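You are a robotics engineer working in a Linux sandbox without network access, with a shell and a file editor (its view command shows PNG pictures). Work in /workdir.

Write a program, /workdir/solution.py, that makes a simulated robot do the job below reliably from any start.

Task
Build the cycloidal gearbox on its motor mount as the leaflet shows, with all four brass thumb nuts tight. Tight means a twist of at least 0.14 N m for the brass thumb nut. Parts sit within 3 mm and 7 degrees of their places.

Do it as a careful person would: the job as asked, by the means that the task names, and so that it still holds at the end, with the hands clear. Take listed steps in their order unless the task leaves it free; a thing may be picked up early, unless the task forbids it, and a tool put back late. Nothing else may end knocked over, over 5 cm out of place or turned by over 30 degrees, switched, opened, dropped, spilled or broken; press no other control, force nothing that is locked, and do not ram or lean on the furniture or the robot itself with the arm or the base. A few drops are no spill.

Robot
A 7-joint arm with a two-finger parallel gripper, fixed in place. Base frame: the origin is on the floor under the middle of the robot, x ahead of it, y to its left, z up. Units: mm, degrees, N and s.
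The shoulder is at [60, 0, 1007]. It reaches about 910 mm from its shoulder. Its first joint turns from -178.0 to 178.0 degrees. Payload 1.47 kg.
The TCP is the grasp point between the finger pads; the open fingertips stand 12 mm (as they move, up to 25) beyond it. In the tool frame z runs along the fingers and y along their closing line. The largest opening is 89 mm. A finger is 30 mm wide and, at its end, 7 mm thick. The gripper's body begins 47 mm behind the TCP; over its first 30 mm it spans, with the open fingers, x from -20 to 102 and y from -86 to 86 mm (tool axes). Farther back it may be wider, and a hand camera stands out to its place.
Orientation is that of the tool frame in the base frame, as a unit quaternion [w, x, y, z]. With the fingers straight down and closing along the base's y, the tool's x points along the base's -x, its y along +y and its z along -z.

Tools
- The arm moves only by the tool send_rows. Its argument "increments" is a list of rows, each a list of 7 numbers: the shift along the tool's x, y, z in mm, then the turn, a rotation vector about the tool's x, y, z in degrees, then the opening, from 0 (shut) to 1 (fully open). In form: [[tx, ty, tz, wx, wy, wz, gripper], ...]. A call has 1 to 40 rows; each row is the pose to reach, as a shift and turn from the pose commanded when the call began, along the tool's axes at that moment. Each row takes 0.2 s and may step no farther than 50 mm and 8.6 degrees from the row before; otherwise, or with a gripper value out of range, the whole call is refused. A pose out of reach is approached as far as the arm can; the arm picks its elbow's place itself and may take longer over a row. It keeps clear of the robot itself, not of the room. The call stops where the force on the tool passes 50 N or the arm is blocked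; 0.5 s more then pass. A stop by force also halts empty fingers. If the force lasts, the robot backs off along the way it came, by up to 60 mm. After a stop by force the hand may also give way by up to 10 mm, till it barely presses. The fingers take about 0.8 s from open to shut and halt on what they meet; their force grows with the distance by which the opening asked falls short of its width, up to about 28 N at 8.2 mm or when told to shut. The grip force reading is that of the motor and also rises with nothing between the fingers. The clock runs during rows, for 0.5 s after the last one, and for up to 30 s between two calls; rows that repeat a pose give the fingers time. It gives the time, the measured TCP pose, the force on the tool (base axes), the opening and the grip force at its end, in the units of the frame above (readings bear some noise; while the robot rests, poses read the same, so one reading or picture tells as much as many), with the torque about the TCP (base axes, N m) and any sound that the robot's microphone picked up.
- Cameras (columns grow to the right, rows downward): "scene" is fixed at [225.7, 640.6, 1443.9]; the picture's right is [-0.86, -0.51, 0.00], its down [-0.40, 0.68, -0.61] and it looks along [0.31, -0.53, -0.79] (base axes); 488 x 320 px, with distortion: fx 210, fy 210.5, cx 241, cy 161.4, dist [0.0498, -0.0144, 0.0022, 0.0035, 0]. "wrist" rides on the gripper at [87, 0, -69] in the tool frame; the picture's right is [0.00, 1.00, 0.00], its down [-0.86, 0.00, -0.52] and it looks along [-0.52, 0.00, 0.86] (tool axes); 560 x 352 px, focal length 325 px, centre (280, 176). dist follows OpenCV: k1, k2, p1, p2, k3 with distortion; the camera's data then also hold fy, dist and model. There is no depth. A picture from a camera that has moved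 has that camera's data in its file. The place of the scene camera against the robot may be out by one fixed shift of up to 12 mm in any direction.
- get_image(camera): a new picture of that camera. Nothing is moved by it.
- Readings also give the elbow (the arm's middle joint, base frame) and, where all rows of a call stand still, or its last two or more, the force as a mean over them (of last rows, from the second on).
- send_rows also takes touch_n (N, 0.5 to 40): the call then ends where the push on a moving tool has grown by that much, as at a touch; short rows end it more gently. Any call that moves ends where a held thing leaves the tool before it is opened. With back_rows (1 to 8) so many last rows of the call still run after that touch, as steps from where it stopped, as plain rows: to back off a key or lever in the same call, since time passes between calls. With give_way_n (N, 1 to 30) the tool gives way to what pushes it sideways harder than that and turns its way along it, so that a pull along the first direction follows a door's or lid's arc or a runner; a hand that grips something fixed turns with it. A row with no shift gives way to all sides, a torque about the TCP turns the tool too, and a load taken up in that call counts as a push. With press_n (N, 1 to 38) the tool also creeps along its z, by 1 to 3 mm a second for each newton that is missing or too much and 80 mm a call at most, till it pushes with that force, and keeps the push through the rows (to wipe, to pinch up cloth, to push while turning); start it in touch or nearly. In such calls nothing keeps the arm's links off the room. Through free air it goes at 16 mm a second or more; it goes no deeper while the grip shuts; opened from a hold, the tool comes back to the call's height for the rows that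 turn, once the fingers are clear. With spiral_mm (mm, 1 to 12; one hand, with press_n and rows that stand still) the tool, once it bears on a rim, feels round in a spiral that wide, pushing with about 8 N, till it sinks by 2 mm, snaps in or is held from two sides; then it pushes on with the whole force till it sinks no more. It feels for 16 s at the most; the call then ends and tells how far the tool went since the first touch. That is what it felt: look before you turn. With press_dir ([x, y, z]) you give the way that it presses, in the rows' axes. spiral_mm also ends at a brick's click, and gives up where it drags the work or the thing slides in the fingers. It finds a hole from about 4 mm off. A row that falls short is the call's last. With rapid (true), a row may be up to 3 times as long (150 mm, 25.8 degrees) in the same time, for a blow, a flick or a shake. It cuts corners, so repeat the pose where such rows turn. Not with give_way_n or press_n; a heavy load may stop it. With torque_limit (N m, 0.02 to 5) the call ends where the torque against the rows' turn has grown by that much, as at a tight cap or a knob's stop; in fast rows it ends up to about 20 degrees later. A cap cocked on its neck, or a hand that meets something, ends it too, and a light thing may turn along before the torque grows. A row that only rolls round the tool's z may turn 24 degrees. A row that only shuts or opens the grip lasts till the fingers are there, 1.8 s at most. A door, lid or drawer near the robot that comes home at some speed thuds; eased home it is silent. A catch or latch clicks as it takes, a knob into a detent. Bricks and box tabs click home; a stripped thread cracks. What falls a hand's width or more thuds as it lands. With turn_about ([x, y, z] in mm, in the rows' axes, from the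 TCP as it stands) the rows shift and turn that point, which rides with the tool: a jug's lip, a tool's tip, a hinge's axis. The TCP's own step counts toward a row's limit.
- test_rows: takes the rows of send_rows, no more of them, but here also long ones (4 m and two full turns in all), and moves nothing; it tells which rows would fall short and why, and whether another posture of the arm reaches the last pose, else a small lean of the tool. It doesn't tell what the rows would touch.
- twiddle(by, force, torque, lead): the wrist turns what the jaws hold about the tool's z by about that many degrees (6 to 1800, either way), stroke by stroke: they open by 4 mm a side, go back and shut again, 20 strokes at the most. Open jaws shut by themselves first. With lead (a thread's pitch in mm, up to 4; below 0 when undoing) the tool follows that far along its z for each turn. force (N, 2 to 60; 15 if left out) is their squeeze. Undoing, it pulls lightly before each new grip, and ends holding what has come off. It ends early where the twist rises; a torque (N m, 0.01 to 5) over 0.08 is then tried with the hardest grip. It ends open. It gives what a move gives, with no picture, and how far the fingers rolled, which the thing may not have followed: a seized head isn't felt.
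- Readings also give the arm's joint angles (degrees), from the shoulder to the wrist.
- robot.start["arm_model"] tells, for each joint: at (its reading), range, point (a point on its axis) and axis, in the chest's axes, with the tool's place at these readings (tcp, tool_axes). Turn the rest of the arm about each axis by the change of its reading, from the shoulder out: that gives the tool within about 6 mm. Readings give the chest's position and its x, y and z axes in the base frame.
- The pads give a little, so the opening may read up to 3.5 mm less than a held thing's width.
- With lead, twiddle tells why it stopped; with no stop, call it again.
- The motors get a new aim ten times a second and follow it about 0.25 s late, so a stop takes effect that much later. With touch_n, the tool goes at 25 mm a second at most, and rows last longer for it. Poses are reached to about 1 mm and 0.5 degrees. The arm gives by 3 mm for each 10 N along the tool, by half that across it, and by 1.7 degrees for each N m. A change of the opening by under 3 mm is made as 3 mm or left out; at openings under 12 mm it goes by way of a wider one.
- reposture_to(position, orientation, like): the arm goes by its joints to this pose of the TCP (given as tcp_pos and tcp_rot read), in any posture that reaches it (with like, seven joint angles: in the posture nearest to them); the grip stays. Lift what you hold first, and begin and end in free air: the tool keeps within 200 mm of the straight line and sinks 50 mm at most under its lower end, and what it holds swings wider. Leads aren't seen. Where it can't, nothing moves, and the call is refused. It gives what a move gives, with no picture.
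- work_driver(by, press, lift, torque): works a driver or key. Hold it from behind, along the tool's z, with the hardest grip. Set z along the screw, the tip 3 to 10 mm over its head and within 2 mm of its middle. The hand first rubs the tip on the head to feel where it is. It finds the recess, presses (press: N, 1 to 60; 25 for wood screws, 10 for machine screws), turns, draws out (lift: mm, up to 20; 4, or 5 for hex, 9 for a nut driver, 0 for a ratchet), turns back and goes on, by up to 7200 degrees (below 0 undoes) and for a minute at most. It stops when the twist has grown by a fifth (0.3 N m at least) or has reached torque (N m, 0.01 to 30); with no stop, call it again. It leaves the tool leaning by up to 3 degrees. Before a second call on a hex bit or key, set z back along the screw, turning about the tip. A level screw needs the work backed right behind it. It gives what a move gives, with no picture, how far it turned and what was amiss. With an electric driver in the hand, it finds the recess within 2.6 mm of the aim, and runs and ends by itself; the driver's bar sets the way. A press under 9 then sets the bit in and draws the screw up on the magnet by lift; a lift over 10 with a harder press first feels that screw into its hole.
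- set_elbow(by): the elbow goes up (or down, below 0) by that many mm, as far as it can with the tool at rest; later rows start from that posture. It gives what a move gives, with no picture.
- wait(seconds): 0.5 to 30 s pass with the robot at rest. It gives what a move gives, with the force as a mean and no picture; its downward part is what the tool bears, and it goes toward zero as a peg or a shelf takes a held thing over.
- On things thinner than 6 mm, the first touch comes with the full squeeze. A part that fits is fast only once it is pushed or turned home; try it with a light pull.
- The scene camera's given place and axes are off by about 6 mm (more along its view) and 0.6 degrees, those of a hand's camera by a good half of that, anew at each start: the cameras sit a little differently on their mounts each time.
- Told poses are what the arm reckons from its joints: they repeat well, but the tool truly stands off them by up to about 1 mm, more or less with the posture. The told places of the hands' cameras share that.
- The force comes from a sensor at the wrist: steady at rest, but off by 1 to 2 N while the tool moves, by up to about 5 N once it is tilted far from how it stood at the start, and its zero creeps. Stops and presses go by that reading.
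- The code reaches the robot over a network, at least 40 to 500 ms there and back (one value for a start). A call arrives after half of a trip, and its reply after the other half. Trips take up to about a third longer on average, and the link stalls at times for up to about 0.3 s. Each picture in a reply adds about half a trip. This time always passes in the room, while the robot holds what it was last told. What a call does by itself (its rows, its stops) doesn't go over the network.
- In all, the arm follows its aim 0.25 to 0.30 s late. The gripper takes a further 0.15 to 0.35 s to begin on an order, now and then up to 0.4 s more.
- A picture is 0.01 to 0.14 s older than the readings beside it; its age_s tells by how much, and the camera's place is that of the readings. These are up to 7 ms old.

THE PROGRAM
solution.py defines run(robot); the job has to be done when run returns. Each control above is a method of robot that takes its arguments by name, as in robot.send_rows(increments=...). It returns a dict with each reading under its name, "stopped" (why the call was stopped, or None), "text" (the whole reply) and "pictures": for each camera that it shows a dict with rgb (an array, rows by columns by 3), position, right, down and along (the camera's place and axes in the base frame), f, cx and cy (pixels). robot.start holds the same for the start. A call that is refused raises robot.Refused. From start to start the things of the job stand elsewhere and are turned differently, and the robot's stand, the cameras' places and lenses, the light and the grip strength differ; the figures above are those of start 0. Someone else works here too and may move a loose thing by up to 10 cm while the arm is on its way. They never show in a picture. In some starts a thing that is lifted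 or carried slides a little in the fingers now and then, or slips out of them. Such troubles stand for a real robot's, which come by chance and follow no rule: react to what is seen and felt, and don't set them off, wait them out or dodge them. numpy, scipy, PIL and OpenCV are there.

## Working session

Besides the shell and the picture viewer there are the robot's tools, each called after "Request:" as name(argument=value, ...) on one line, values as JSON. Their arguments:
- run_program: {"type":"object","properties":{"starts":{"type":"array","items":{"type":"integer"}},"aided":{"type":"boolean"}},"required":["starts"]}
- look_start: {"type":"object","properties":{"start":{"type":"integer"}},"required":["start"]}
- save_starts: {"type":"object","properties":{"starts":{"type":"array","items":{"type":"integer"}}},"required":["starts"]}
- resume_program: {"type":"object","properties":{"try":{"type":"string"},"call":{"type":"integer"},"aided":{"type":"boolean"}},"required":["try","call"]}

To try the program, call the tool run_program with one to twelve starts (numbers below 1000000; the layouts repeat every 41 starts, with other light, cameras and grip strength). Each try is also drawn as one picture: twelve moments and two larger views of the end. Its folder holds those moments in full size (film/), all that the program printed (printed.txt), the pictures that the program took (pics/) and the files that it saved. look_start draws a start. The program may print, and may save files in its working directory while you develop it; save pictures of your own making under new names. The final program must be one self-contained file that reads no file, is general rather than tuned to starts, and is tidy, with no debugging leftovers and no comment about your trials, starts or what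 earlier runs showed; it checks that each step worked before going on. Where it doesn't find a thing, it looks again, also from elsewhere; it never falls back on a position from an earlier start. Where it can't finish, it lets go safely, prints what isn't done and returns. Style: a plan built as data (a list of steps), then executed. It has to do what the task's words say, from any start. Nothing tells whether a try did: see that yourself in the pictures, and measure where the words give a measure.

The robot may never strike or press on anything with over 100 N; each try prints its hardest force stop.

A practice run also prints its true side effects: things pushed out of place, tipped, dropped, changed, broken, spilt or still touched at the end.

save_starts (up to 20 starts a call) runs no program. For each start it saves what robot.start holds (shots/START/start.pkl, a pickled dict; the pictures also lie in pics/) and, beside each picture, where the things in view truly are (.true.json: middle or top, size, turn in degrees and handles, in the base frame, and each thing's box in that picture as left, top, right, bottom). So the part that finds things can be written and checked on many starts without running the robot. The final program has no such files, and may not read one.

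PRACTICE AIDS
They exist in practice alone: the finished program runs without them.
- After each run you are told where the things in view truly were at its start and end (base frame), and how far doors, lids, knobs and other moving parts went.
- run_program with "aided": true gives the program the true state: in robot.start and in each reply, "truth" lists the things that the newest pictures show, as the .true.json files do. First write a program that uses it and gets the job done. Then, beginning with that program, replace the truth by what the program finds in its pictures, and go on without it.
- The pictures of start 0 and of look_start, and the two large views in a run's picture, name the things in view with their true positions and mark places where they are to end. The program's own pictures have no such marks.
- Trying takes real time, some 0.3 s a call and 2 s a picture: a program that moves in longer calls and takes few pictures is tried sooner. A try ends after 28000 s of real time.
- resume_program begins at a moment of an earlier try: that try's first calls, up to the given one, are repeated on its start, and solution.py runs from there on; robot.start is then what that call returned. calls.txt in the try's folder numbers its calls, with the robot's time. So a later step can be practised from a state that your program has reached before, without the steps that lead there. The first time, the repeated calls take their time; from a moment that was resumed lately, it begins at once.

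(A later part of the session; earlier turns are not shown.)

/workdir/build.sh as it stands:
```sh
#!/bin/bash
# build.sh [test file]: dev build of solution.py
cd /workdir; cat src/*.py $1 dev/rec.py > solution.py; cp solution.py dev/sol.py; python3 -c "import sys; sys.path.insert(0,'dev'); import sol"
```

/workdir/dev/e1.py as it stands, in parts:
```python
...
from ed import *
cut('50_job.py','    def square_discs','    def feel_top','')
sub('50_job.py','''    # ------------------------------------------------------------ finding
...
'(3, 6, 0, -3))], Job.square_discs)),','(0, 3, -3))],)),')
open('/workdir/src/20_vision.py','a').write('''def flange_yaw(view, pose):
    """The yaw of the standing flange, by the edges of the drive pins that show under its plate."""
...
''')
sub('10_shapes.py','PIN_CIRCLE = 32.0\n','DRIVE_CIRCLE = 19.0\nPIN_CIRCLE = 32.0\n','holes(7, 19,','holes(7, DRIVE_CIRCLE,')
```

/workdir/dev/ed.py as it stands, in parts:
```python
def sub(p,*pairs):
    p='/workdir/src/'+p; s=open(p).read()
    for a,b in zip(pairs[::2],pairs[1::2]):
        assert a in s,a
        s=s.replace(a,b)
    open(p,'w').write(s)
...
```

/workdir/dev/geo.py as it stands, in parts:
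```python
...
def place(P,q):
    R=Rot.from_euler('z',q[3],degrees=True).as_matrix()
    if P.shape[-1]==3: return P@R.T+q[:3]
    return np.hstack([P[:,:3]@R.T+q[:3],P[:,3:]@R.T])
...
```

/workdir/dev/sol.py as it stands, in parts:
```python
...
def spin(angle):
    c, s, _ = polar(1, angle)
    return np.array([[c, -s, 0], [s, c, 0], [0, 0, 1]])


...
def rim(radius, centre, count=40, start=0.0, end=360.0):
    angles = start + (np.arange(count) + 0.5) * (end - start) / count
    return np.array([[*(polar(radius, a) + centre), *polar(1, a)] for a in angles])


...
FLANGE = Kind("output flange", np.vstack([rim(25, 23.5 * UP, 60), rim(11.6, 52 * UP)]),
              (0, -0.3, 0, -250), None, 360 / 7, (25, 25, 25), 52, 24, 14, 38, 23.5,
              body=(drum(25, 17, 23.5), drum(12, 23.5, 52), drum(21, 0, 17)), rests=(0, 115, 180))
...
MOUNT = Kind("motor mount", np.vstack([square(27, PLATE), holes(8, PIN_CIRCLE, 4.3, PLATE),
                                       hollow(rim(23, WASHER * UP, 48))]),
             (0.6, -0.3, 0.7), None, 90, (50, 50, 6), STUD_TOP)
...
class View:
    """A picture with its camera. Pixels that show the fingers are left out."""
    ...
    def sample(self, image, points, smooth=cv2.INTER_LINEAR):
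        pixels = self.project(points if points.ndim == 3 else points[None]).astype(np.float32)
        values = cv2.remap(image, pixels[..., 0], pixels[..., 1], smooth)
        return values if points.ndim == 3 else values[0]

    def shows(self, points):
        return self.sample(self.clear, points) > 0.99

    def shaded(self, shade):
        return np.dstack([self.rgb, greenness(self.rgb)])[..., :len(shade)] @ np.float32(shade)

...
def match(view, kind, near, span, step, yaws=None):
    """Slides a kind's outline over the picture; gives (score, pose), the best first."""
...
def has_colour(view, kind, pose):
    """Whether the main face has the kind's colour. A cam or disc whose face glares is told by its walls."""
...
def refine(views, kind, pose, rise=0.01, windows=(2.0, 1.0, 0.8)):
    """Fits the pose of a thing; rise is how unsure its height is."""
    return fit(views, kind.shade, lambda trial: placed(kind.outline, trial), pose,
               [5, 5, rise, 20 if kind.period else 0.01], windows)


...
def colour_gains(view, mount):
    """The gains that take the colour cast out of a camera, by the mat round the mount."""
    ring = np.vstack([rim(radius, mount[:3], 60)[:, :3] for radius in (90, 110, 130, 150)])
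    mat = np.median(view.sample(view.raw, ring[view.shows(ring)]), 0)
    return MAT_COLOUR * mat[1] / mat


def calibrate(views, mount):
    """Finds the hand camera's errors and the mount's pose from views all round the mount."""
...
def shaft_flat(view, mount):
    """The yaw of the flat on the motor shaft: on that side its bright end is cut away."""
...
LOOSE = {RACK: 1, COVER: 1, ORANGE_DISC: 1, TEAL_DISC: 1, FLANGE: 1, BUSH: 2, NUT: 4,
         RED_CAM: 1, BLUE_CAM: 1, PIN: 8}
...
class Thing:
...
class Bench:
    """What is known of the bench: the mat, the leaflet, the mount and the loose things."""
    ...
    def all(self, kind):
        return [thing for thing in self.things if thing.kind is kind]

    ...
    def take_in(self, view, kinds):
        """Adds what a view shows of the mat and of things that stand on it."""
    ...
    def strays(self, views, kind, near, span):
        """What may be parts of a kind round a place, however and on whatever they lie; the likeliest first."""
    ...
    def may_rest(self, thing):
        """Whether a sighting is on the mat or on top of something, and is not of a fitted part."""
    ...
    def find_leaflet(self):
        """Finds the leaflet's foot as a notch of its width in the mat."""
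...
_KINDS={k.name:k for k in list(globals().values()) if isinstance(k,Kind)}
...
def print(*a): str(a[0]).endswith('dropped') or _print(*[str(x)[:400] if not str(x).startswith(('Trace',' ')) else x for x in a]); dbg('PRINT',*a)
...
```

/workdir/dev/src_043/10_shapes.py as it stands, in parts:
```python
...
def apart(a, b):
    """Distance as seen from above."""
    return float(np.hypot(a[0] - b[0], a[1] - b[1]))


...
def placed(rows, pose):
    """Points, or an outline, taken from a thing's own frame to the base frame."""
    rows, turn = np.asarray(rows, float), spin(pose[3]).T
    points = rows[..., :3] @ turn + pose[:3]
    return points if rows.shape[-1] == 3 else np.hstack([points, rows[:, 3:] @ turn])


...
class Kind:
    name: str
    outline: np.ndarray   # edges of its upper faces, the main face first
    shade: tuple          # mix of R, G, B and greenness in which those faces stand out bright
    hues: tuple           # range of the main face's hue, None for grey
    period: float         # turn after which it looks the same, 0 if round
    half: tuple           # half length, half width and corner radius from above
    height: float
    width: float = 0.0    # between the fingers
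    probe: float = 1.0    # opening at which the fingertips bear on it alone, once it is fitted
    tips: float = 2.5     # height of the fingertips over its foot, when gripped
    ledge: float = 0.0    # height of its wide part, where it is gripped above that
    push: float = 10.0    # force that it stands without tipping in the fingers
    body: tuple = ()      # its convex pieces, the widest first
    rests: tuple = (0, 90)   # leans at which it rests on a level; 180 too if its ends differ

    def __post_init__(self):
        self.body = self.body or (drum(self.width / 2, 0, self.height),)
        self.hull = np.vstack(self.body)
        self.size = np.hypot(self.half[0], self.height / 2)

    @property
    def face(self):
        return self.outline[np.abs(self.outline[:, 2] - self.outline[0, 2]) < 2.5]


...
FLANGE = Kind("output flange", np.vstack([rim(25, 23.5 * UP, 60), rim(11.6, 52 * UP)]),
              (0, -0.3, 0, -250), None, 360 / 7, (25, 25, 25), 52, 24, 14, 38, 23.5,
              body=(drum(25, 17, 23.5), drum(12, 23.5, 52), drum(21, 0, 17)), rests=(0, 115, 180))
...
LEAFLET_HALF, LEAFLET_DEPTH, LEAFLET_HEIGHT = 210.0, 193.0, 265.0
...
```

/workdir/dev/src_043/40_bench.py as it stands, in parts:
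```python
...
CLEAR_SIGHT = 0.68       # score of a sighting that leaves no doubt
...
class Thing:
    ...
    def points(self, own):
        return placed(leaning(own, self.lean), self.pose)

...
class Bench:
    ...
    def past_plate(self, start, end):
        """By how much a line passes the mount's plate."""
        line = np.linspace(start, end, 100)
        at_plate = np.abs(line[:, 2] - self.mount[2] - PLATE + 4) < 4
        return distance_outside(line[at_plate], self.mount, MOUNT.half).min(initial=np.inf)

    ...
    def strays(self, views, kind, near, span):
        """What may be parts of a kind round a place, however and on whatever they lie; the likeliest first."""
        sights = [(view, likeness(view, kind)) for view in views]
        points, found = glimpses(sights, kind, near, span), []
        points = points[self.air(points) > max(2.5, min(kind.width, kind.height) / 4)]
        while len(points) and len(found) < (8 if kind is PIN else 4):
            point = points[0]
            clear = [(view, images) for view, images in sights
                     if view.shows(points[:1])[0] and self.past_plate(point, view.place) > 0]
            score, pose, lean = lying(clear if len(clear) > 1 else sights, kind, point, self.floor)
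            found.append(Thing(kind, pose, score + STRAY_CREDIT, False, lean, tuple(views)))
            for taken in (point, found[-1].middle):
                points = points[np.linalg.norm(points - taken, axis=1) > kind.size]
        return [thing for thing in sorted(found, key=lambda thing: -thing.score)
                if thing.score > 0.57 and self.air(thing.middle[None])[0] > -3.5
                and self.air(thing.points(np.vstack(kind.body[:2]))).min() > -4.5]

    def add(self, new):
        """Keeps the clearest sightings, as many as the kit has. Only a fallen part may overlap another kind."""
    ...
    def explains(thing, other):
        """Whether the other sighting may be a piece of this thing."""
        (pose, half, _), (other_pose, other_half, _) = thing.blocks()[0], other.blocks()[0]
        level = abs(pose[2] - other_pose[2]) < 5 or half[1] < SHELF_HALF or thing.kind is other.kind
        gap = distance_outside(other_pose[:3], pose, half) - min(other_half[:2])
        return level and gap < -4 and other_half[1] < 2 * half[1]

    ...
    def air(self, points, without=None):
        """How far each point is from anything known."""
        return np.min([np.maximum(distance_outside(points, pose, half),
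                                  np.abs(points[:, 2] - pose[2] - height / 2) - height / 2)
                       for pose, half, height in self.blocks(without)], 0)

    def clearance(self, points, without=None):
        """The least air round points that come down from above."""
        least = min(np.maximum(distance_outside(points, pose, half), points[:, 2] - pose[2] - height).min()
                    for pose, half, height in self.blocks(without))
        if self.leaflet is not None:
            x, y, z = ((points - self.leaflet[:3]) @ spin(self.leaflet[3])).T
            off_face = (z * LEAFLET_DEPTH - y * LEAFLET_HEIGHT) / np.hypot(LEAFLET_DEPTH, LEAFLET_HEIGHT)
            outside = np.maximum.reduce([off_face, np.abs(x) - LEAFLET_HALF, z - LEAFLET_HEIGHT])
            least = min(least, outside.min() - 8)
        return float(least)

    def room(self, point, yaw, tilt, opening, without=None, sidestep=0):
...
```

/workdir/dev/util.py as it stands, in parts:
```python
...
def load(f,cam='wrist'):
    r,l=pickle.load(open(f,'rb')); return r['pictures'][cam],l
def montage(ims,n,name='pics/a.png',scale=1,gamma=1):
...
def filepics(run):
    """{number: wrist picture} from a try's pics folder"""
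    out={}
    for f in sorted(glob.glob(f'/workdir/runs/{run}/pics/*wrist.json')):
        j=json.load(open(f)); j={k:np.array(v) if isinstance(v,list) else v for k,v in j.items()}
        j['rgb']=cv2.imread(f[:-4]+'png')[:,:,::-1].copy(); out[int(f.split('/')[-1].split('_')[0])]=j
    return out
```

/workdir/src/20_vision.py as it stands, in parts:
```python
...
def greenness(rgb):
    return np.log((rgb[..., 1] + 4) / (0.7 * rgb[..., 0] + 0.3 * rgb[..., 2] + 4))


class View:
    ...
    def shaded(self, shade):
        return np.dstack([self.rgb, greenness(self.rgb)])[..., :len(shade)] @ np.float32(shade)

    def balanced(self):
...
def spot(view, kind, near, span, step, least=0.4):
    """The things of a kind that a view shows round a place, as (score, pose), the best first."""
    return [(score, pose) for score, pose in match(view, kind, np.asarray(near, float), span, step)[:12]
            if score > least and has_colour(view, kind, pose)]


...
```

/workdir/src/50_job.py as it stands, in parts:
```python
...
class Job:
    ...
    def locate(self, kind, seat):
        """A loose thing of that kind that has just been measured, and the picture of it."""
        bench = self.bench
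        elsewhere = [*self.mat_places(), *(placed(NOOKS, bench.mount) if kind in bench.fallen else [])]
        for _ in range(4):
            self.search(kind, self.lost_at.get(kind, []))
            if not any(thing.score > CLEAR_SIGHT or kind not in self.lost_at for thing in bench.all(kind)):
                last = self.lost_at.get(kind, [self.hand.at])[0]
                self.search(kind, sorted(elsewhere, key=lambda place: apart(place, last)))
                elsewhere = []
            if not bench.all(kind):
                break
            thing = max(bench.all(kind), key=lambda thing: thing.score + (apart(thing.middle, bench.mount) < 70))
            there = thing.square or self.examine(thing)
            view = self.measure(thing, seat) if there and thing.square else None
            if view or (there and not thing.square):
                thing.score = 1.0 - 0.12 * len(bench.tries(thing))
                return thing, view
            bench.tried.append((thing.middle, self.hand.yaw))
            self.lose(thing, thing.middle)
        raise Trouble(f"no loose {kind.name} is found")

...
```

View /workdir/pics/a.png

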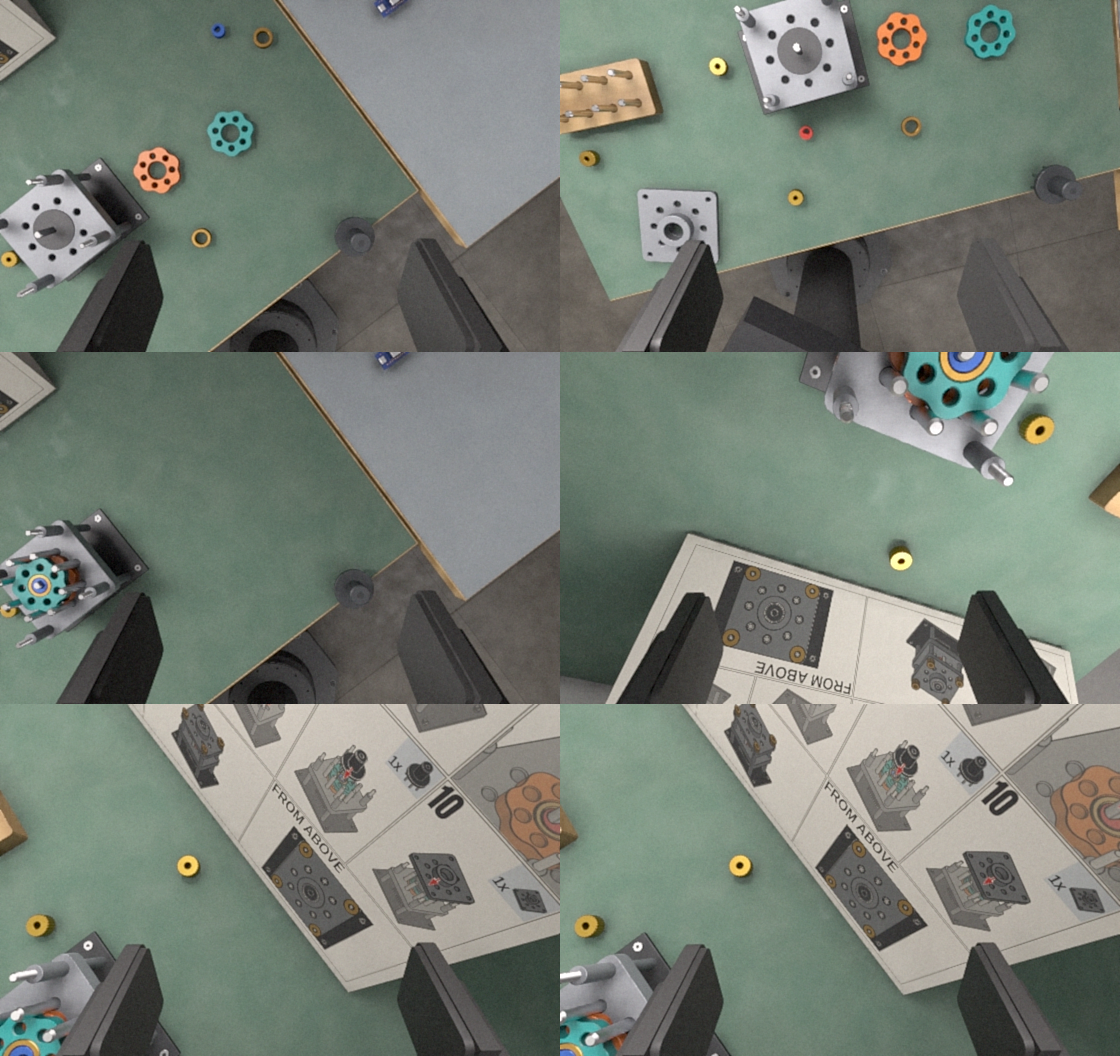

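```bash
cd /workdir && ./build.sh && cat > dev/f40.py <<'EOF'
import sys; sys.path.insert(0,'/workdir/dev')
from util import *
from sol import *
P=filepics('043_start40')
v=View(P[4],width=88.8); aim=np.array([526,288,740.])
s,pose=match(v,MOUNT,aim,330,2.0)[0]; gains=colour_gains(v,pose); m=refine([v],MOUNT,pose,windows=(4.,2.))[0]
views=[View(P[n],width=88.8,gains=gains) for n in (6,9,11,14,16,20,23,25)]
lens,m=calibrate(views,m); m[3]=shaft_flat(views[0],m); print(gains,lens,m)
b=Bench(m)
V={n:View(P[n],lens,88.8,gains) for n in P}
for n in (33,36,39,42,45,48):
    b.take_in(V[n],LOOSE)
    for s,p in match(V[n],FLANGE,np.array([545,-38,740.]),20,1.5)[:1]: print(n,s,p,has_colour(V[n],FLANGE,p),b.may_rest(Thing(FLANGE,p)))
b.find_leaflet(); print(b.leaflet)
if __name__=='__main__':
    for t in b.things: print(t.kind.name,t.pose,t.score)
    for t in b.strays([V[n] for n in (587,591,598,602)],FLANGE,np.array([628,416,740.]),150): print(t.middle,t.lean,t.score,b.may_rest(t),(t.middle-b.leaflet[:3])@spin(b.leaflet[3]))
    im=V[45].shaded(FLANGE.shade); im=(im-im.min())/np.ptp(im)*255
    montage([V[45].rgb[180:290,300:410],im[180:290,300:410],V[48].rgb[130:240,440:550],cv2.resize((b.mat*128+b.seen*100).astype(np.uint8),(110,110))],4,scale=3,gamma=0.7)
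EOF
python3 dev/f40.py; cat dev/benches.py; cat dev/det.py | head -40; cat dev/chk.py
```

```text
[0.924 1.    0.982] [-2.486 -1.378 -3.327  0.04   0.947  0.268 -0.291  0.113] [521.792 309.932 740.593 314.951]
45 0.38636285066604614 [546.5 -38.  740.    0. ] True True
48 0.3714093565940857 [545.  -33.5 740.    0. ] True True
[601.792 521.932 740.    314.   ]
orange disc [597.096 221.605 740.593  25.458] 0.9032527208328247
thumb nut [464.123 393.196 740.593   0.   ] 0.9022381901741028
pin rack [362.123 498.196 740.593 131.637] 0.9014368057250977
thumb nut [588.212 461.51  740.593   0.   ] 0.8969548940658569
thumb nut [284.123 486.196 740.593   0.   ] 0.8906984925270081
thumb nut [366.601 238.28  740.593   0.   ] 0.8717889785766602
teal disc [655.596 134.605 740.593  35.642] 0.8651005029678345
cover [254.123 352.196 740.593  28.111] 0.8627800941467285
bronze bush [517.185 155.716 740.593   0.   ] 0.8616638779640198
bronze bush [780.096 107.605 740.593   0.   ] 0.8228347897529602
red cam [445.601 266.28  740.593 180.   ] 0.8126279711723328
blue cam [782.096 163.605 740.593  60.   ] 0.7818030118942261
[671.182 460.845 772.038] 55 0.6998838 True [92.144  7.481 32.038]
[588.044 559.013 766.027] 79 0.6462071 True [-36.224  15.869  26.027]
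import sys; sys.path.insert(0,'/workdir/dev')
from util import *; import sol as S, os, re
def bench_of(f):
    st=pickle.load(open(f,'rb')); b=S.Bench(st['bench']['mount']); b.__dict__.update(st['bench'])
    for n in('things','built'): setattr(b,n,[S.Thing(S._KINDS[a],p,c) for a,p,c in st['bench'][n]])
    return b
def all_benches():
    out={}
    for f in sorted(glob.glob('/workdir/runs/*/state_3[0-9].pkl')):
        out[int(re.search(r'start(\d+)',f)[1])%41]=f
    return {k:bench_of(f) for k,f in sorted(out.items())}
from util import *
import sol as S,time
D=pickle.load(open('dev/survey.pkl','rb'))
KM={'red cam':S.RED_CAM,'blue cam':S.BLUE_CAM,'bronze bush':S.BUSH,'orange lobed disc':S.ORANGE_DISC,'teal lobed disc':S.TEAL_DISC,'dark output flange':S.FLANGE,'square gearbox cover':S.COVER,'brass thumb nut':S.NUT,'wooden pin block':S.RACK}
t0=time.time(); ims=[]
for s,(P,lens,m,th) in D.items():
    v=S.View(P[1],lens,88.8)
    sc=[round(float((S.match(v,S.SHAFT,m,.9,.15,[m[3]+a])or[[0]])[0][0]),2) for a in (0,90,180,270)]
    b=S.Bench(m)
    for i in (0,9,10,11,12,13): b.take_in(S.View(P[i],lens,88.8))
    b.find_leaflet()
    lf=[(S.placed([0,96.5,133],b.leaflet)-x['centre']).round().tolist()+[S.wrap(b.leaflet[3]-x['yaw']).item()] for x in th if 'leaflet' in x['name']] if b.leaflet is not None else None
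    miss=[x['name'] for x in th if x['name'] in KM and not any(S.apart(t.pose,x['centre'])<5 for t in b.all(KM[x['name']]))]
    print(s,sc,len(b.things),'miss',miss,'low',[(t.kind.name,round(float(t.score),2)) for t in b.things if t.score<.76],lf)
    im=(np.dstack([b.seen,b.mat,b.seen])*160).astype(np.uint8); im[np.linalg.norm(b.grid-b.free_spot(),axis=2)<15]=255; ims.append(im[::-1])
print(time.time()-t0); montage(ims,6,scale=.7)
import sys,time; sys.path.insert(0,'/workdir/dev')
from cases import *
for name in sys.argv[1:]:
  kind=S._KINDS[name]; false=[]
  seat=[ (s.arguments[0][-1] if isinstance(s.arguments[0],list) else s.arguments[0]) for s in S.PLAN[2:]]; seat=[s for s in seat if s.kind is kind][-1]
  out=[]
  for i,d in enumerate(cases(name)):
    b=d['bench']; b.racked=[h for h in S.RACK_HOLES if any(np.linalg.norm(S.placed(h,r.pose)+[0,0,23]-t['centre'])<8 for t in d['truth'] for r in b.all(S.RACK))]; b.fallen={kind}; b.tried=[]
    T=[t for t in d['truth'] if name.split()[-1] in t['name'] and name.split()[0] in t['name']]
    b.things=[t for t in b.things if t.kind is not kind or any(np.linalg.norm(t.middle-x['centre'])<5 and np.linalg.norm(d['c']-x['centre'])>3 for x in T)]
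    near=np.r_[d['c'][:2]+[25,-20],b.mount[2]]
    F=[f for f in b.strays(d['views'][2:],kind,near,150) if b.may_rest(f) and not any(b.explains(t,f) for t in b.things)]
    true=[f for f in F if np.linalg.norm(f.middle-d['c'])<8]
    bad=[f for f in F if min(np.linalg.norm(f.middle-t['centre']) for t in T)>=8]
    s=f"{i}:t{d['tilt']:.0f} "+(f"{true[0].score:.2f}" if true else 'MISS')+(f"/{bad[0].score:.2f}" if bad else '')
    if true:
        try: g=S.plan_grasp(b,true[0],seat); s+=f" G{g.tilt},{g.righting:.0f},{g.room(b):.0f},w{g.width:.0f},s{g.sidestep}"
        except S.Trouble as e: s+=' NOGRASP'
    out.append(s); false+=[(f.score,i,f,d) for f in bad[:1]]
  print(' | '.join(out))
  ims=[]
  for sc,i,f,d in sorted(false,key=lambda x:-x[0])[:18]:
    for v in d['views'][2:6:2]:
        ims.append(overlay(v,[np.c_[f.points(np.array([[0,0,0],[0,0,kind.height]])),np.zeros((2,3))]],f.middle,half=40,scale=2,gamma=0.9))
    cv2.putText(ims[-2],f"{i} {sc:.2f} l{f.lean} z{f.middle[2]-740:.0f}",(2,12),0,0.45,(255,255,0))
  montage(ims,6)
```

View /workdir/pics/a.png

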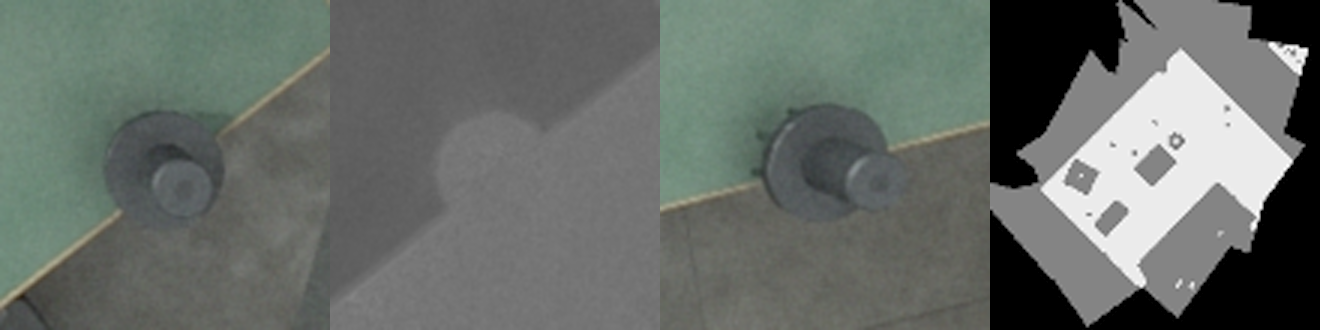

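```bash
cd /workdir && nproc && cat > dev/fl_data.py <<'EOF'
import sys; sys.path.insert(0,'/workdir/dev')
from util import *
from sol import *
import os
from multiprocessing import Pool
def one(run):
    cv2.setNumThreads(1)
    P=filepics(run); ns=sorted(P)[1:]
    v=View(P[ns[0]],width=88.8); p=P[ns[0]]; aim=p['position']+p['along']*(740-p['position'][2])/p['along'][2]
    s,pose=match(v,MOUNT,aim,330,2.0)[0]; gains=colour_gains(v,pose); m=refine([v],MOUNT,pose,windows=(4.,2.))[0]
    try: lens,m=calibrate([View(P[n],width=88.8,gains=gains) for n in ns[1:9]],m)
    except Trouble: return None
    b=Bench(m)
    for n in ns[9:15]: b.take_in(View(P[n],lens,88.8,gains),LOOSE)
    b.find_leaflet()
    return dict(run=run,lens=lens,gains=gains,mount=m,pics=[P[n] for n in ns[9:15]],things=[(t.kind.name,t.pose,t.score) for t in b.things],mat=b.mat,seen=b.seen,leaflet=b.leaflet)
if __name__=='__main__':
    runs=[os.path.basename(d) for r in ('027','033','039','043') for d in sorted(glob.glob(f'/workdir/runs/{r}_*'))]
    D=[d for d in Pool(4).map(one,runs) if d]
    pickle.dump(D,open('/workdir/dev/fl_data.pkl','wb'))
    for d in D: print(d['run'],[(p[:2].round().tolist(),round(float(s),2)) for n,p,s in d['things'] if 'flange' in n],len(d['things']),round(min(float(s) for n,p,s in d['things']),2),d['leaflet'] is not None,end=' | ')
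EOF
export OMP_NUM_THREADS=1 OPENBLAS_NUM_THREADS=1; time python3 dev/fl_data.py
```

```text
2
Still running in the background as job /tmp/bash_jobs.1000/55bdd60a5ccb (pid 11702).
```

```bash
cd /workdir && tail -25 /tmp/bash_jobs.1000/55bdd60a5ccb/stderr
```

```text
Traceback (most recent call last):
  File "/workdir/dev/fl_data.py", line 21, in <module>
    for d in D: print(d['run'],[(p[:2].round().tolist(),round(float(s),2)) for n,p,s in d['things'] if 'flange' in n],len(d['things']),round(min(float(s) for n,p,s in d['things']),2),d['leaflet'] is not None,end=' | ')
                ~~~~~^^^^^^^^^^^^^^^^^^^^^^^^^^^^^^^^^^^^^^^^^^^^^^^^^^^^^^^^^^^^^^^^^^^^^^^^^^^^^^^^^^^^^^^^^^^^^^^^^^^^^^^^^^^^^^^^^^^^^^^^^^^^^^^^^^^^^^^^^^^^^^^^^^^^^^^^^^^^^^^^^^^^^^^^^^^^^^^^^^^^^^^^^^^^^^^^^^^^^
TypeError: print() got an unexpected keyword argument 'end'

real	13m15.369s
user	25m24.797s
sys	0m36.732s
```

```bash
cd /workdir && cat > dev/fl_eval.py <<'EOF'
import sys; sys.path.insert(0,'/workdir/dev')
from util import *
import sol as S
D=pickle.load(open('/workdir/dev/fl_data.pkl','rb'))
if __name__=='__main__':
  for d in D: print(d['run'][2:].replace('start',''),[round(float(s),2) for n,p,s in d['things'] if 'flange' in n],len(d['things']),round(min(float(s) for n,p,s in d['things']),2),int(d['leaflet'] is not None),end=' | ')
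  print()
  ims=[]
  for d in D:
    fl=[p for n,p,s in d['things'] if 'flange' in n] or [np.array([546,-37,740.6,0])]
    V=[S.View(p,d['lens'],88.8,d['gains']) for p in d['pics']]
    pts=S.rim(20,fl[0][:3]+[0,0,23.5])[:,:3]; out=S.rim(40,fl[0][:3]+[0,0,23.5])[:,:3]
    c=[np.median(v.sample(v.rgb,pts),0) for v in V if v.shows(pts).all()]
    m=[np.median(v.sample(v.rgb,out),0) for v in V if v.shows(pts).all()]
    print(d['run'],np.mean(c,0).round(),np.mean(m,0).round())
    ims.append(V[5].rgb)
  montage(ims[:42],6,scale=0.35,gamma=0.8)
EOF
python3 dev/fl_eval.py
```

```text
7_20 [0.77] 13 0.77 1 | 7_21 [0.76] 13 0.76 1 | 7_23 [0.76] 13 0.76 1 | 7_24 [0.77] 13 0.77 1 | 7_25 [0.77] 13 0.77 1 | 7_27 [0.78] 13 0.78 1 | 7_28 [0.76] 13 0.76 1 | 7_29 [0.78] 13 0.78 1 | 7_31 [0.76] 13 0.76 1 | 7_32 [0.76] 13 0.76 1 | 7_34 [0.77] 13 0.77 1 | 7_35 [0.76] 13 0.76 1 | 3_36 [0.77] 13 0.77 1 | 3_38 [0.78] 13 0.78 1 | 3_41 [0.78] 13 0.78 1 | 3_42 [0.78] 13 0.78 1 | 3_43 [0.77] 13 0.77 1 | 3_44 [0.76] 13 0.76 1 | 3_45 [0.77] 13 0.77 1 | 3_46 [0.76] 13 0.76 1 | 3_47 [0.77] 13 0.77 1 | 3_48 [0.73] 13 0.73 1 | 3_49 [0.75] 13 0.72 1 | 9_1038 [0.79] 13 0.76 1 | 9_1098 [0.78] 13 0.78 1 | 9_50 [0.75] 13 0.75 1 | 9_51 [0.79] 13 0.78 1 | 9_52 [0.78] 13 0.78 1 | 9_53 [0.78] 13 0.78 1 | 9_54 [0.79] 13 0.77 1 | 9_55 [0.77] 13 0.77 1 | 9_56 [0.77] 13 0.77 1 | 9_57 [0.77] 13 0.75 1 | 9_58 [0.76] 13 0.76 1 | 9_59 [0.77] 13 0.77 1 | 3_40 [] 12 0.78 1 | 3_60 [0.76] 13 0.76 1 | 3_61 [0.77] 13 0.77 1 | 3_62 [0.77] 13 0.77 1 | 3_63 [0.78] 13 0.78 1 | 3_64 [0.76] 13 0.76 1 | 3_65 [0.76] 13 0.76 1 | 3_66 [0.77] 13 0.77 1 | 3_67 [0.75] 13 0.75 1 | 3_68 [0.78] 13 0.78 1 | 3_69 [0.76] 13 0.76 1 | 3_70 [0.79] 13 0.79 1 | 
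027_start20 [64. 69. 69.] [76. 99. 84.]
027_start21 [75. 80. 81.] [70. 92. 77.]
027_start23 [66. 70. 71.] [62. 82. 70.]
027_start24 [67. 72. 73.] [66. 87. 73.]
027_start25 [63. 67. 68.] [69. 91. 77.]
027_start27 [45. 49. 49.] [57. 76. 64.]
027_start28 [44. 47. 48.] [57. 74. 62.]
027_start29 [70. 75. 77.] [ 91. 122. 103.]
027_start31 [56. 61. 62.] [60. 80. 68.]
027_start32 [59. 65. 64.] [60. 80. 67.]
027_start34 [60. 65. 65.] [70. 92. 78.]
027_start35 [48. 52. 52.] [53. 70. 59.]
033_start36 [68. 73. 74.] [68. 90. 76.]
033_start38 [69. 74. 74.] [75. 99. 83.]
033_start41 [79. 85. 86.] [ 95. 124. 105.]
033_start42 [69. 74. 74.] [ 89. 117.  99.]
033_start43 [75. 80. 81.] [71. 94. 80.]
033_start44 [81. 88. 88.] [ 75. 100.  84.]
033_start45 [45. 49. 49.] [59. 78. 65.]
033_start46 [109. 116. 116.] [103. 136. 114.]
033_start47 [76. 81. 81.] [72. 95. 79.]
033_start48 [71. 78. 78.] [61. 82. 69.]
033_start49 [46. 50. 52.] [58. 78. 67.]
039_start1038 [106. 118. 114.] [132. 177. 147.]
039_start1098 [87. 94. 94.] [ 84. 113.  95.]
039_start50 [63. 68. 68.] [64. 83. 70.]
039_start51 [62. 68. 68.] [ 76. 101.  85.]
039_start52 [74. 78. 78.] [68. 88. 74.]
039_start53 [53. 57. 58.] [72. 96. 81.]
039_start54 [106. 118. 115.] [135. 179. 150.]
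039_start55 [77. 82. 83.] [ 81. 105.  89.]
039_start56 [53. 57. 57.] [59. 77. 65.]
039_start57 [65. 71. 72.] [ 86. 114.  96.]
039_start58 [47. 51. 52.] [63. 83. 70.]
039_start59 [52. 56. 57.] [64. 84. 70.]
043_start40 [52. 57. 58.] [68. 83. 71.]
043_start60 [65. 71. 70.] [66. 88. 74.]
043_start61 [60. 66. 67.] [74. 98. 84.]
043_start62 [70. 76. 76.] [67. 88. 74.]
043_start63 [48. 51. 51.] [61. 80. 67.]
043_start64 [77. 82. 84.] [74. 97. 82.]
043_start65 [ 94. 102. 102.] [ 93. 122. 103.]
043_start66 [ 92. 100.  99.] [ 85. 113.  95.]
043_start67 [80. 86. 86.] [ 75. 100.  84.]
043_start68 [55. 60. 60.] [70. 95. 80.]
043_start69 [53. 56. 57.] [66. 85. 72.]
043_start70 [72. 77. 78.] [ 93. 124. 103.]
```

View /workdir/pics/a.png

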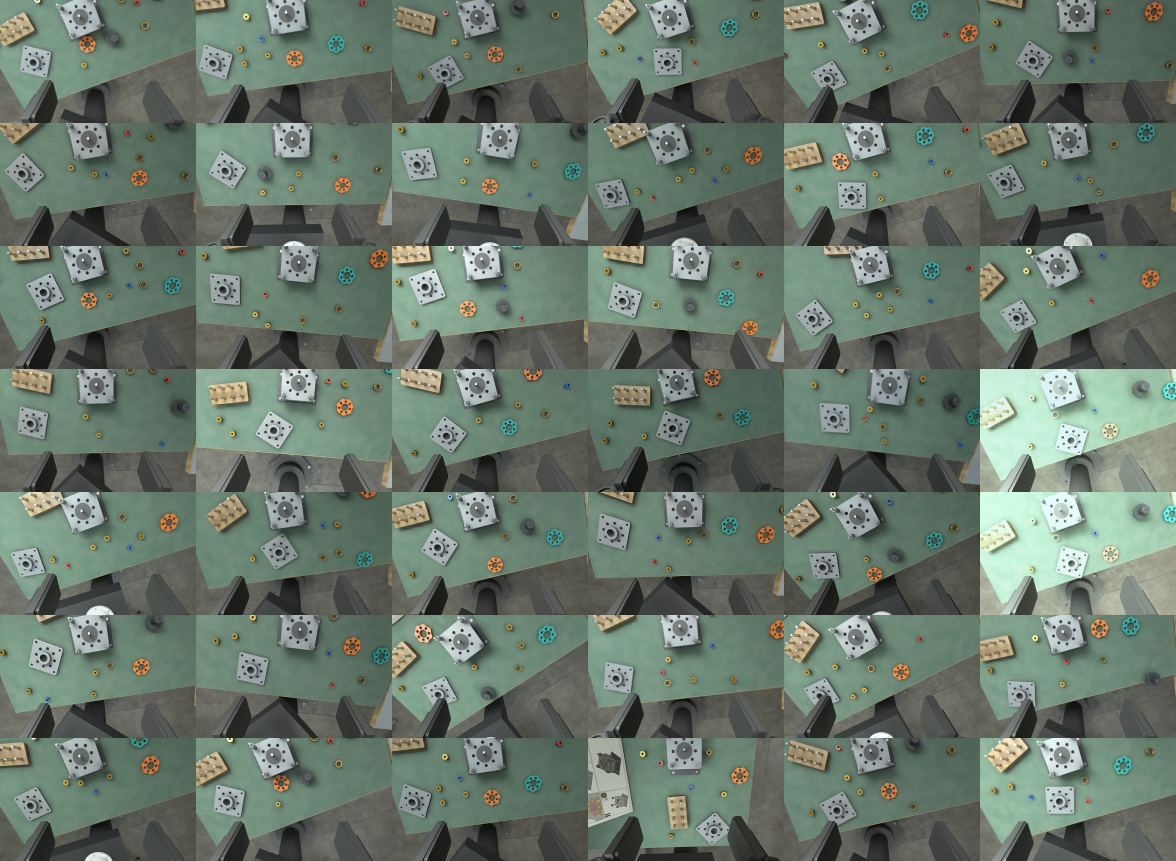

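```bash
cd /workdir && cat > dev/fl_eval2.py <<'EOF'
from fl_eval import *
from multiprocessing import Pool
OPTS=[(0.7,250,-0.3),(0.0,300,-0.3),(0.0,400,-0.2),(0.0,400,0),(-0.25,400,-0.2),(0.2,400,-0.2)]
def one(d):
    cv2.setNumThreads(1)
    fl=([p for n,p,s in d['things'] if 'flange' in n] or [np.array([546,-37,740.6,0])])[0]
    V=[S.View(p,d['lens'],88.8,d['gains']) for p in d['pics']]
    b=S.Bench(d['mount']); b.mat,b.seen,b.leaflet=d['mat'],d['seen'],d['leaflet']
    b.things=[S.Thing(S._KINDS[n],p,s) for n,p,s in d['things'] if 'flange' not in n]
    out=[]
    for wr,gain,g in OPTS:
        S.View.shaded=lambda self,shade:np.float32(g*self.rgb[...,1]+gain*(np.log(self.rgb+4)@np.float32([wr,-1,1-wr])))
        T=[0];F=[(0,None)];E=[]
        for v in V:
            middle=v.place+v.axes[:,2]*(b.mount[2]-v.place[2])/v.axes[2,2]
            for s,p in S.spot(v,S.FLANGE,middle,0.85*np.linalg.norm(middle-v.place),1.5,0.38):
                t=S.Thing(S.FLANGE,p,s)
                if S.apart(p,fl)<8: T.append(s)
                elif S.apart(p,fl)>40 and b.past_plate(p[:3]+[0,0,52],v.place)>0 and b.may_rest(t) and not any(b.explains(o,t) for o in b.things): F.append((s,p))
        out.append((max(T),max(f[0] for f in F)))
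    return out
if __name__=='__main__':
    sel=[d for i,d in enumerate(D) if i%4==0 or d['run'] in('043_start40','039_start1038','039_start54','033_start48','033_start49','039_start57')]
    R=np.array(Pool(2).map(one,sel))
    for d,r in zip(sel,R): print(d['run'].ljust(14),'  '.join(f'{a:.2f}/{b:.2f}' for a,b in r))
EOF
cd dev; export OMP_NUM_THREADS=1 OPENBLAS_NUM_THREADS=1; time python3 fl_eval2.py
```

```text
027_start20    0.77/0.43  0.79/0.40  0.82/0.00  0.82/0.00  0.82/0.00  0.83/0.39
027_start25    0.77/0.40  0.78/0.40  0.82/0.00  0.82/0.00  0.82/0.00  0.83/0.00
027_start31    0.76/0.43  0.78/0.42  0.82/0.44  0.81/0.40  0.81/0.41  0.82/0.46
033_start36    0.77/0.42  0.79/0.00  0.82/0.00  0.83/0.00  0.82/0.00  0.83/0.00
033_start43    0.77/0.42  0.79/0.41  0.82/0.38  0.83/0.00  0.82/0.40  0.83/0.41
033_start47    0.77/0.41  0.79/0.41  0.83/0.00  0.83/0.00  0.83/0.00  0.83/0.00
033_start48    0.73/0.42  0.75/0.42  0.81/0.40  0.81/0.38  0.80/0.40  0.81/0.41
033_start49    0.76/0.42  0.77/0.39  0.81/0.42  0.81/0.40  0.81/0.39  0.81/0.44
039_start1038  0.79/0.45  0.80/0.38  0.83/0.42  0.80/0.46  0.82/0.42  0.83/0.38
039_start1098  0.78/0.44  0.79/0.42  0.83/0.43  0.82/0.41  0.82/0.40  0.83/0.46
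039_start53    0.78/0.40  0.80/0.38  0.83/0.00  0.82/0.39  0.83/0.38  0.83/0.00
039_start54    0.79/0.44  0.80/0.41  0.83/0.00  0.81/0.44  0.82/0.38  0.83/0.39
039_start57    0.77/0.41  0.80/0.41  0.83/0.39  0.81/0.00  0.83/0.39  0.83/0.40
043_start40    0.40/0.45  0.71/0.45  0.74/0.43  0.72/0.00  0.77/0.40  0.70/0.44
043_start60    0.76/0.43  0.78/0.43  0.82/0.44  0.82/0.41  0.81/0.43  0.82/0.44
043_start64    0.76/0.41  0.79/0.40  0.83/0.00  0.82/0.00  0.82/0.00  0.83/0.39
043_start68    0.78/0.40  0.80/0.42  0.83/0.00  0.82/0.00  0.82/0.39  0.83/0.40
real	1m37.938s
user	2m56.073s
sys	0m6.558s
```

```bash
cd /workdir && sed -n 44,92p runs/043_start40/calls.txt | awk '{printf "%s:%s:%s ",$1,$2,substr($4,1,4)}'; python3 - <<'EOF'
import sys; sys.path.insert(0,'dev')
from util import *
P=filepics('043_start40')
montage([P[n]['rgb'] for n in (51,89,93,96,110,144,164,171,175,191,214,237)],3,gamma=0.8,scale=0.75)
EOF
```

```text
44:123.1:send 45:124.3:send 46:126.0:send 47:129.4:send 48:131.8:send 49:132.9:send 50:134.0:send 51:140.4:send 52:141.7:send 53:143.6:send 54:145.0:send 55:147.6:send 56:148.7:send 57:150.2:send 58:151.0:send 59:152.6:repo 60:153.7:send 61:156.0:send 62:157.7:send 63:160.8:send 64:162.3:send 65:163.5:send 66:166.7:send 67:168.3:send 68:172.2:send 69:172.3:get_ 70:178.3:send 71:180.0:send 72:180.1:get_ 73:184.1:send 74:185.7:send 75:185.9:get_ 76:189.0:send 77:189.9:send 78:191.4:repo 79:192.4:send 80:194.1:send 81:194.2:get_ 82:197.4:send 83:199.1:send 84:199.2:get_ 85:202.8:send 86:204.5:send 87:204.6:get_ 88:207.8:send 89:209.4:send 90:209.6:get_ 91:212.7:send 92:214.4:send 
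```

View /workdir/pics/a.png

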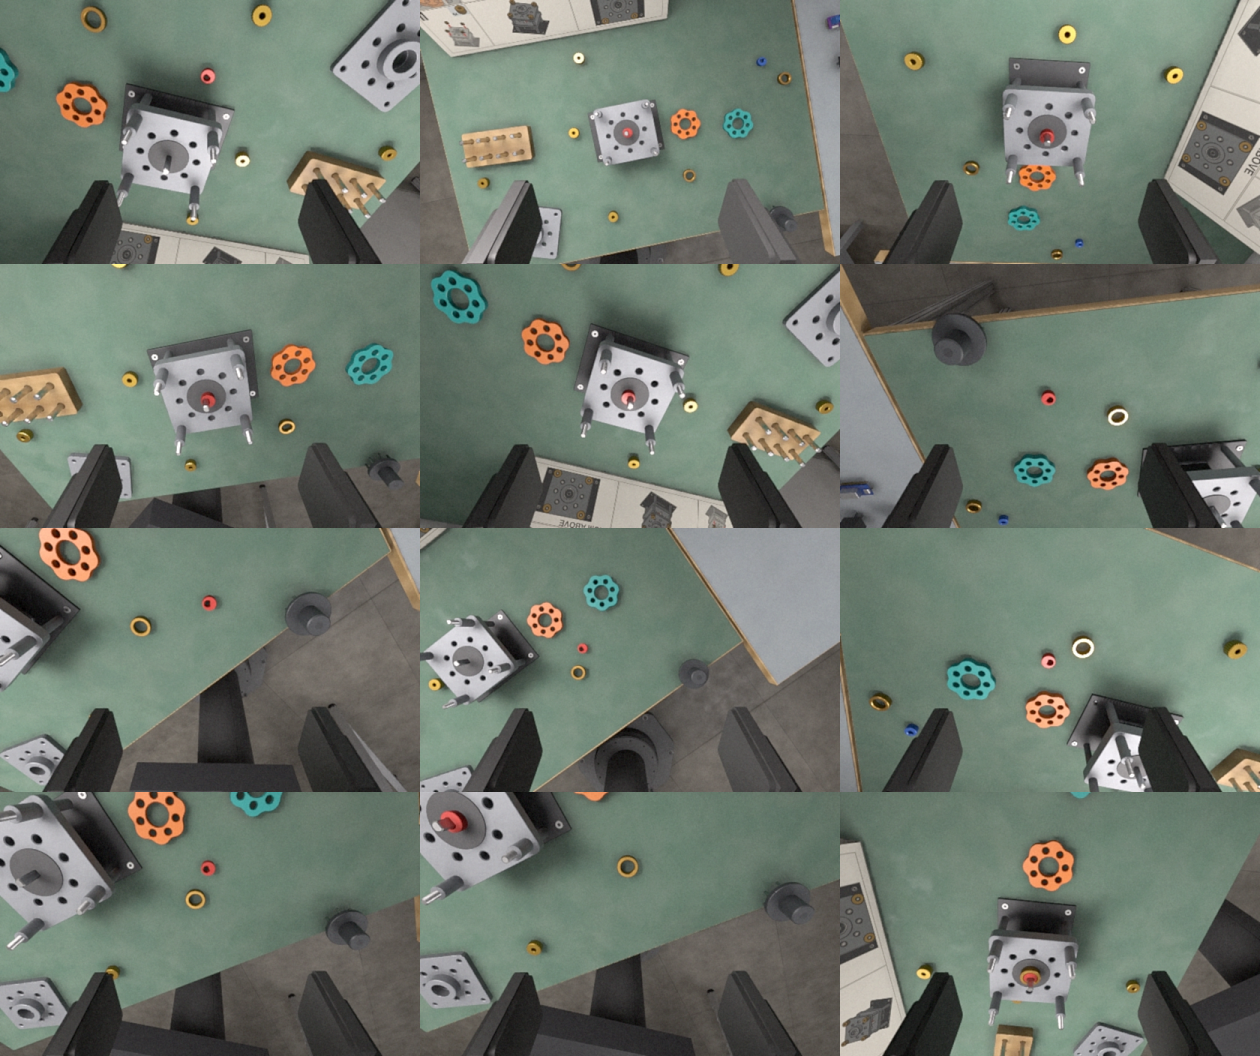

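```bash
cd /workdir && cp dev/sol.py dev/sol_old.py && python3 - <<'EOF'
import sys; sys.path.insert(0,'dev')
from ed import sub,cut
sub('10_shapes.py','mix of R, G, B and greenness in','mix of R, G, B and blueness in','(0, -0.3, 0, -250)','(0, -0.2, 0, 400)')
sub('20_vision.py','''        return np.dstack([self.rgb, greenness(self.rgb)])[..., :len(shade)] @ np.float32(shade)
''','''        blueness = np.log(self.rgb + 4) @ np.float32([-0.1, -1, 1.1])
        return np.dstack([self.rgb, blueness])[..., :len(shade)] @ np.float32(shade)
''')
sub('40_bench.py',
'''        if self.leaflet is not None:
            x, y, z = ((points - self.leaflet[:3]) @ spin(self.leaflet[3])).T
            off_face = (z * LEAFLET_DEPTH - y * LEAFLET_HEIGHT) / np.hypot(LEAFLET_DEPTH, LEAFLET_HEIGHT)
            outside = np.maximum.reduce([off_face, np.abs(x) - LEAFLET_HALF, z - LEAFLET_HEIGHT])
            least = min(least, outside.min() - 8)
        return float(least)
''','''        return float(min(least, self.off_leaflet(points) - 8))

    def off_leaflet(self, points):
        """The least air between these points and the leaflet."""
        if self.leaflet is None:
            return np.inf
        x, y, z = ((points - self.leaflet[:3]) @ spin(self.leaflet[3])).T
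        off_face = (z * LEAFLET_DEPTH - y * LEAFLET_HEIGHT) / np.hypot(LEAFLET_DEPTH, LEAFLET_HEIGHT)
        return np.maximum.reduce([off_face, np.abs(x) - LEAFLET_HALF, z - LEAFLET_HEIGHT]).min()
''',
'''                and self.air(thing.points(np.vstack(kind.body[:2]))).min() > -4.5]
''','''                and self.air(thing.points(np.vstack(kind.body[:2]))).min() > -4.5
                and self.off_leaflet(thing.points(kind.hull)) > -6]
''')
sub('50_job.py',
'''            if not any(thing.score > CLEAR_SIGHT or kind not in self.lost_at for thing in bench.all(kind)):
''','''            doubt = CLEAR_SIGHT if bench.tried or kind in self.lost_at else 0
            if not any(thing.score > doubt for thing in bench.all(kind)):
''')
EOF
./build.sh; python3 dev/f40.py | tail -16
cat > dev/fl_eval3.py <<'EOF'
from fl_eval import *
import sol_old as O
for d in D[::3]+[x for x in D if x['run']=='043_start40']:
    fl=([p for n,p,s in d['things'] if 'flange' in n] or [np.array([546,-37,740.6,0])])[0]
    P=filepics(d['run']); out=[]
    for n,p in P.items():
        if np.linalg.norm(p['position']-fl[:3])>360 or len(out)>=(4 if 'start40' not in d['run'] else 12): continue
        v=S.View(p,d['lens'],88.8,d['gains']); o=O.View(p,d['lens'],88.8,d['gains'])
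        if not v.shows(S.placed(S.FLANGE.outline,fl)[:,:3]).all(): continue
        a=S.match(v,S.FLANGE,fl[:3],14,0.6)[:1]; b=O.match(o,O.FLANGE,fl[:3],14,0.6)[:1]
        if not a or a[0][0]<0.4: continue
        pa,sa=S.refine([v],S.FLANGE,a[0][1]); pb,sb=O.refine([o],O.FLANGE,a[0][1])
        out.append(f"{a[0][0]:.2f}/{b[0][0] if b else 0:.2f} {(pa-fl)[:2].round(1)}{(pb-fl)[:2].round(1)}")
    print(d['run'],' | '.join(out))
EOF
cd dev; python3 fl_eval3.py
```

```text
45 0.7613807320594788 [545. -38. 740.   0.] True True
48 0.6629593372344971 [545. -35. 740.   0.] True True
[601.792 521.932 740.    314.   ]
orange disc [597.096 221.605 740.593  25.458] 0.9032527208328247
thumb nut [464.123 393.196 740.593   0.   ] 0.9022381901741028
pin rack [362.123 498.196 740.593 131.637] 0.9014368057250977
thumb nut [588.212 461.51  740.593   0.   ] 0.8969548940658569
thumb nut [284.123 486.196 740.593   0.   ] 0.8906984925270081
thumb nut [366.601 238.28  740.593   0.   ] 0.8717889785766602
teal disc [655.596 134.605 740.593  35.642] 0.8651005029678345
cover [254.123 352.196 740.593  28.111] 0.8627800941467285
bronze bush [517.185 155.716 740.593   0.   ] 0.8616638779640198
bronze bush [780.096 107.605 740.593   0.   ] 0.8228347897529602
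red cam [445.601 266.28  740.593 180.   ] 0.8126279711723328
blue cam [782.096 163.605 740.593  60.   ] 0.7818030118942261
output flange [546.185 -37.284 740.593   0.   ] 0.7573869824409485
027_start20 0.62/0.57 [1.8 0.1][1.8 0.1] | 0.66/0.61 [1.8 0.5][1.9 0.4] | 0.57/0.52 [2.8 0.2][ 2.4 -0. ] | 0.69/0.63 [1.1 0.3][1.  0.2]
027_start24 0.64/0.59 [-0.4 -1.6][-0.2 -1.6] | 0.50/0.44 [-2.1 -0.9][-1.9 -1.1] | 0.78/0.71 [ 0.2 -1.7][ 0.1 -1.6] | 0.60/0.57 [ 0.7 -2.4][ 0.7 -2.3]
027_start28 0.76/0.69 [0.8 0.5][1.  0.5] | 0.50/0.54 [ 1.6 -0.2][ 1.5 -0.1] | 0.75/0.70 [0.1 1.1][0.1 1. ] | 0.43/0.50 [ 2.  -0.4][ 1.4 -0.1]
027_start32 0.64/0.58 [-1.1  1.3][-1.   1.1] | 0.61/0.57 [-0.8 -0.9][-0.8 -0.7] | 0.67/0.61 [-0.9  0.8][-1.   0.7] | 0.68/0.62 [-0.7  0.9][-0.5  0.9]
033_start36 0.68/0.59 [-1.3 -1.3][-1.2 -1.3] | 0.78/0.72 [-0.3 -1.2][-0.5 -1.2] | 0.66/0.59 [-0.4 -1.5][-0.7 -1.6]
033_start42 0.57/0.54 [-0.2 -0. ][-0.2 -0. ] | 0.52/0.47 [-1.8 -1. ][-1.6 -1.6] | 0.53/0.49 [-0.1  0.7][-0.5  0.5] | 0.63/0.57 [-1.9  0.4][-1.8  0.5]
033_start45 0.57/0.51 [-0.5  0.7][-0.3  0.8] | 0.56/0.48 [-0.3  1. ][-0.5  0.6] | 0.64/0.57 [-0.5  0.3][-0.6  0.4] | 0.76/0.70 [-0.7 -0.3][-0.9 -0.3]
033_start48 0.60/0.58 [-1.8  0.4][-1.   0.6] | 0.75/0.68 [-1.1  0.2][-1.   0.4]
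039_start1098 0.64/0.59 [-1.   0.5][-1.   0.5] | 0.62/0.58 [-0.4  0. ][-0.6 -0.1] | 0.68/0.62 [-0.7  1.5][-0.8  1.2] | 0.66/0.61 [-0.7  1.2][-0.8  1.1]
039_start52 0.48/0.47 [-2.2 -0.2][-2.1 -0.1] | 0.78/0.71 [ 0.4 -0.6][ 0.3 -0.8] | 0.56/0.52 [ 0.9 -1.4][ 1.1 -1.3]
039_start55 0.78/0.71 [-1.1  1.1][-1.2  0.7] | 0.64/0.60 [-0.5  0.7][-0.8  0.6] | 0.63/0.59 [-0.1  0.1][-0.3  0.1] | 0.67/0.61 [-0.9  1.2][-0.9  1.2]
039_start58 0.74/0.68 [ 0.2 -0.1][0.1 0.1] | 0.75/0.67 [ 0.1 -0.4][ 0.2 -0.6]
043_start60 0.54/0.54 [-1.2 -2.7][-0.7 -2. ] | 0.61/0.60 [-0.5 -2.1][-0.7 -2. ] | 0.77/0.71 [-0.6 -1.4][-0.9 -1.5] | 0.51/0.57 [-1.4 -1.9][-1.4 -1.4]
043_start63 0.76/0.71 [0.  1.7][-0.2  1.7]
043_start66 0.79/0.69 [ 0.9 -0.6][ 1.  -0.6] | 0.57/0.57 [ 0.7 -0.8][ 0.8 -0.7] | 0.68/0.62 [ 0.9 -0.5][ 0.9 -0.4] | 0.56/0.50 [ 0.7 -0.2][ 0.6 -0.2]
043_start69 0.59/0.56 [-1.   1.2][-1.   0.9] | 0.74/0.69 [-0.8 -0.3][-0.8 -0.1] | 0.54/0.54 [-0.2 -1.3][-0.3 -1.3]
043_start40 0.66/0.45 [-1.4  0.4][-1.3  0.2] | 0.71/0.35 [-0.5 -0.1][-0.6 -0.3] | 0.67/0.41 [-0.4 -0.7][-0.7 -1. ] | 0.61/0.36 [0.2 0.3][0.8 1.4] | 0.54/0.37 [-2.4  4.3][-3.   5.6] | 0.58/0.34 [0.6 1. ][0.7 1. ] | 0.51/0.29 [1.5 0.8][1.8 0.7]
```

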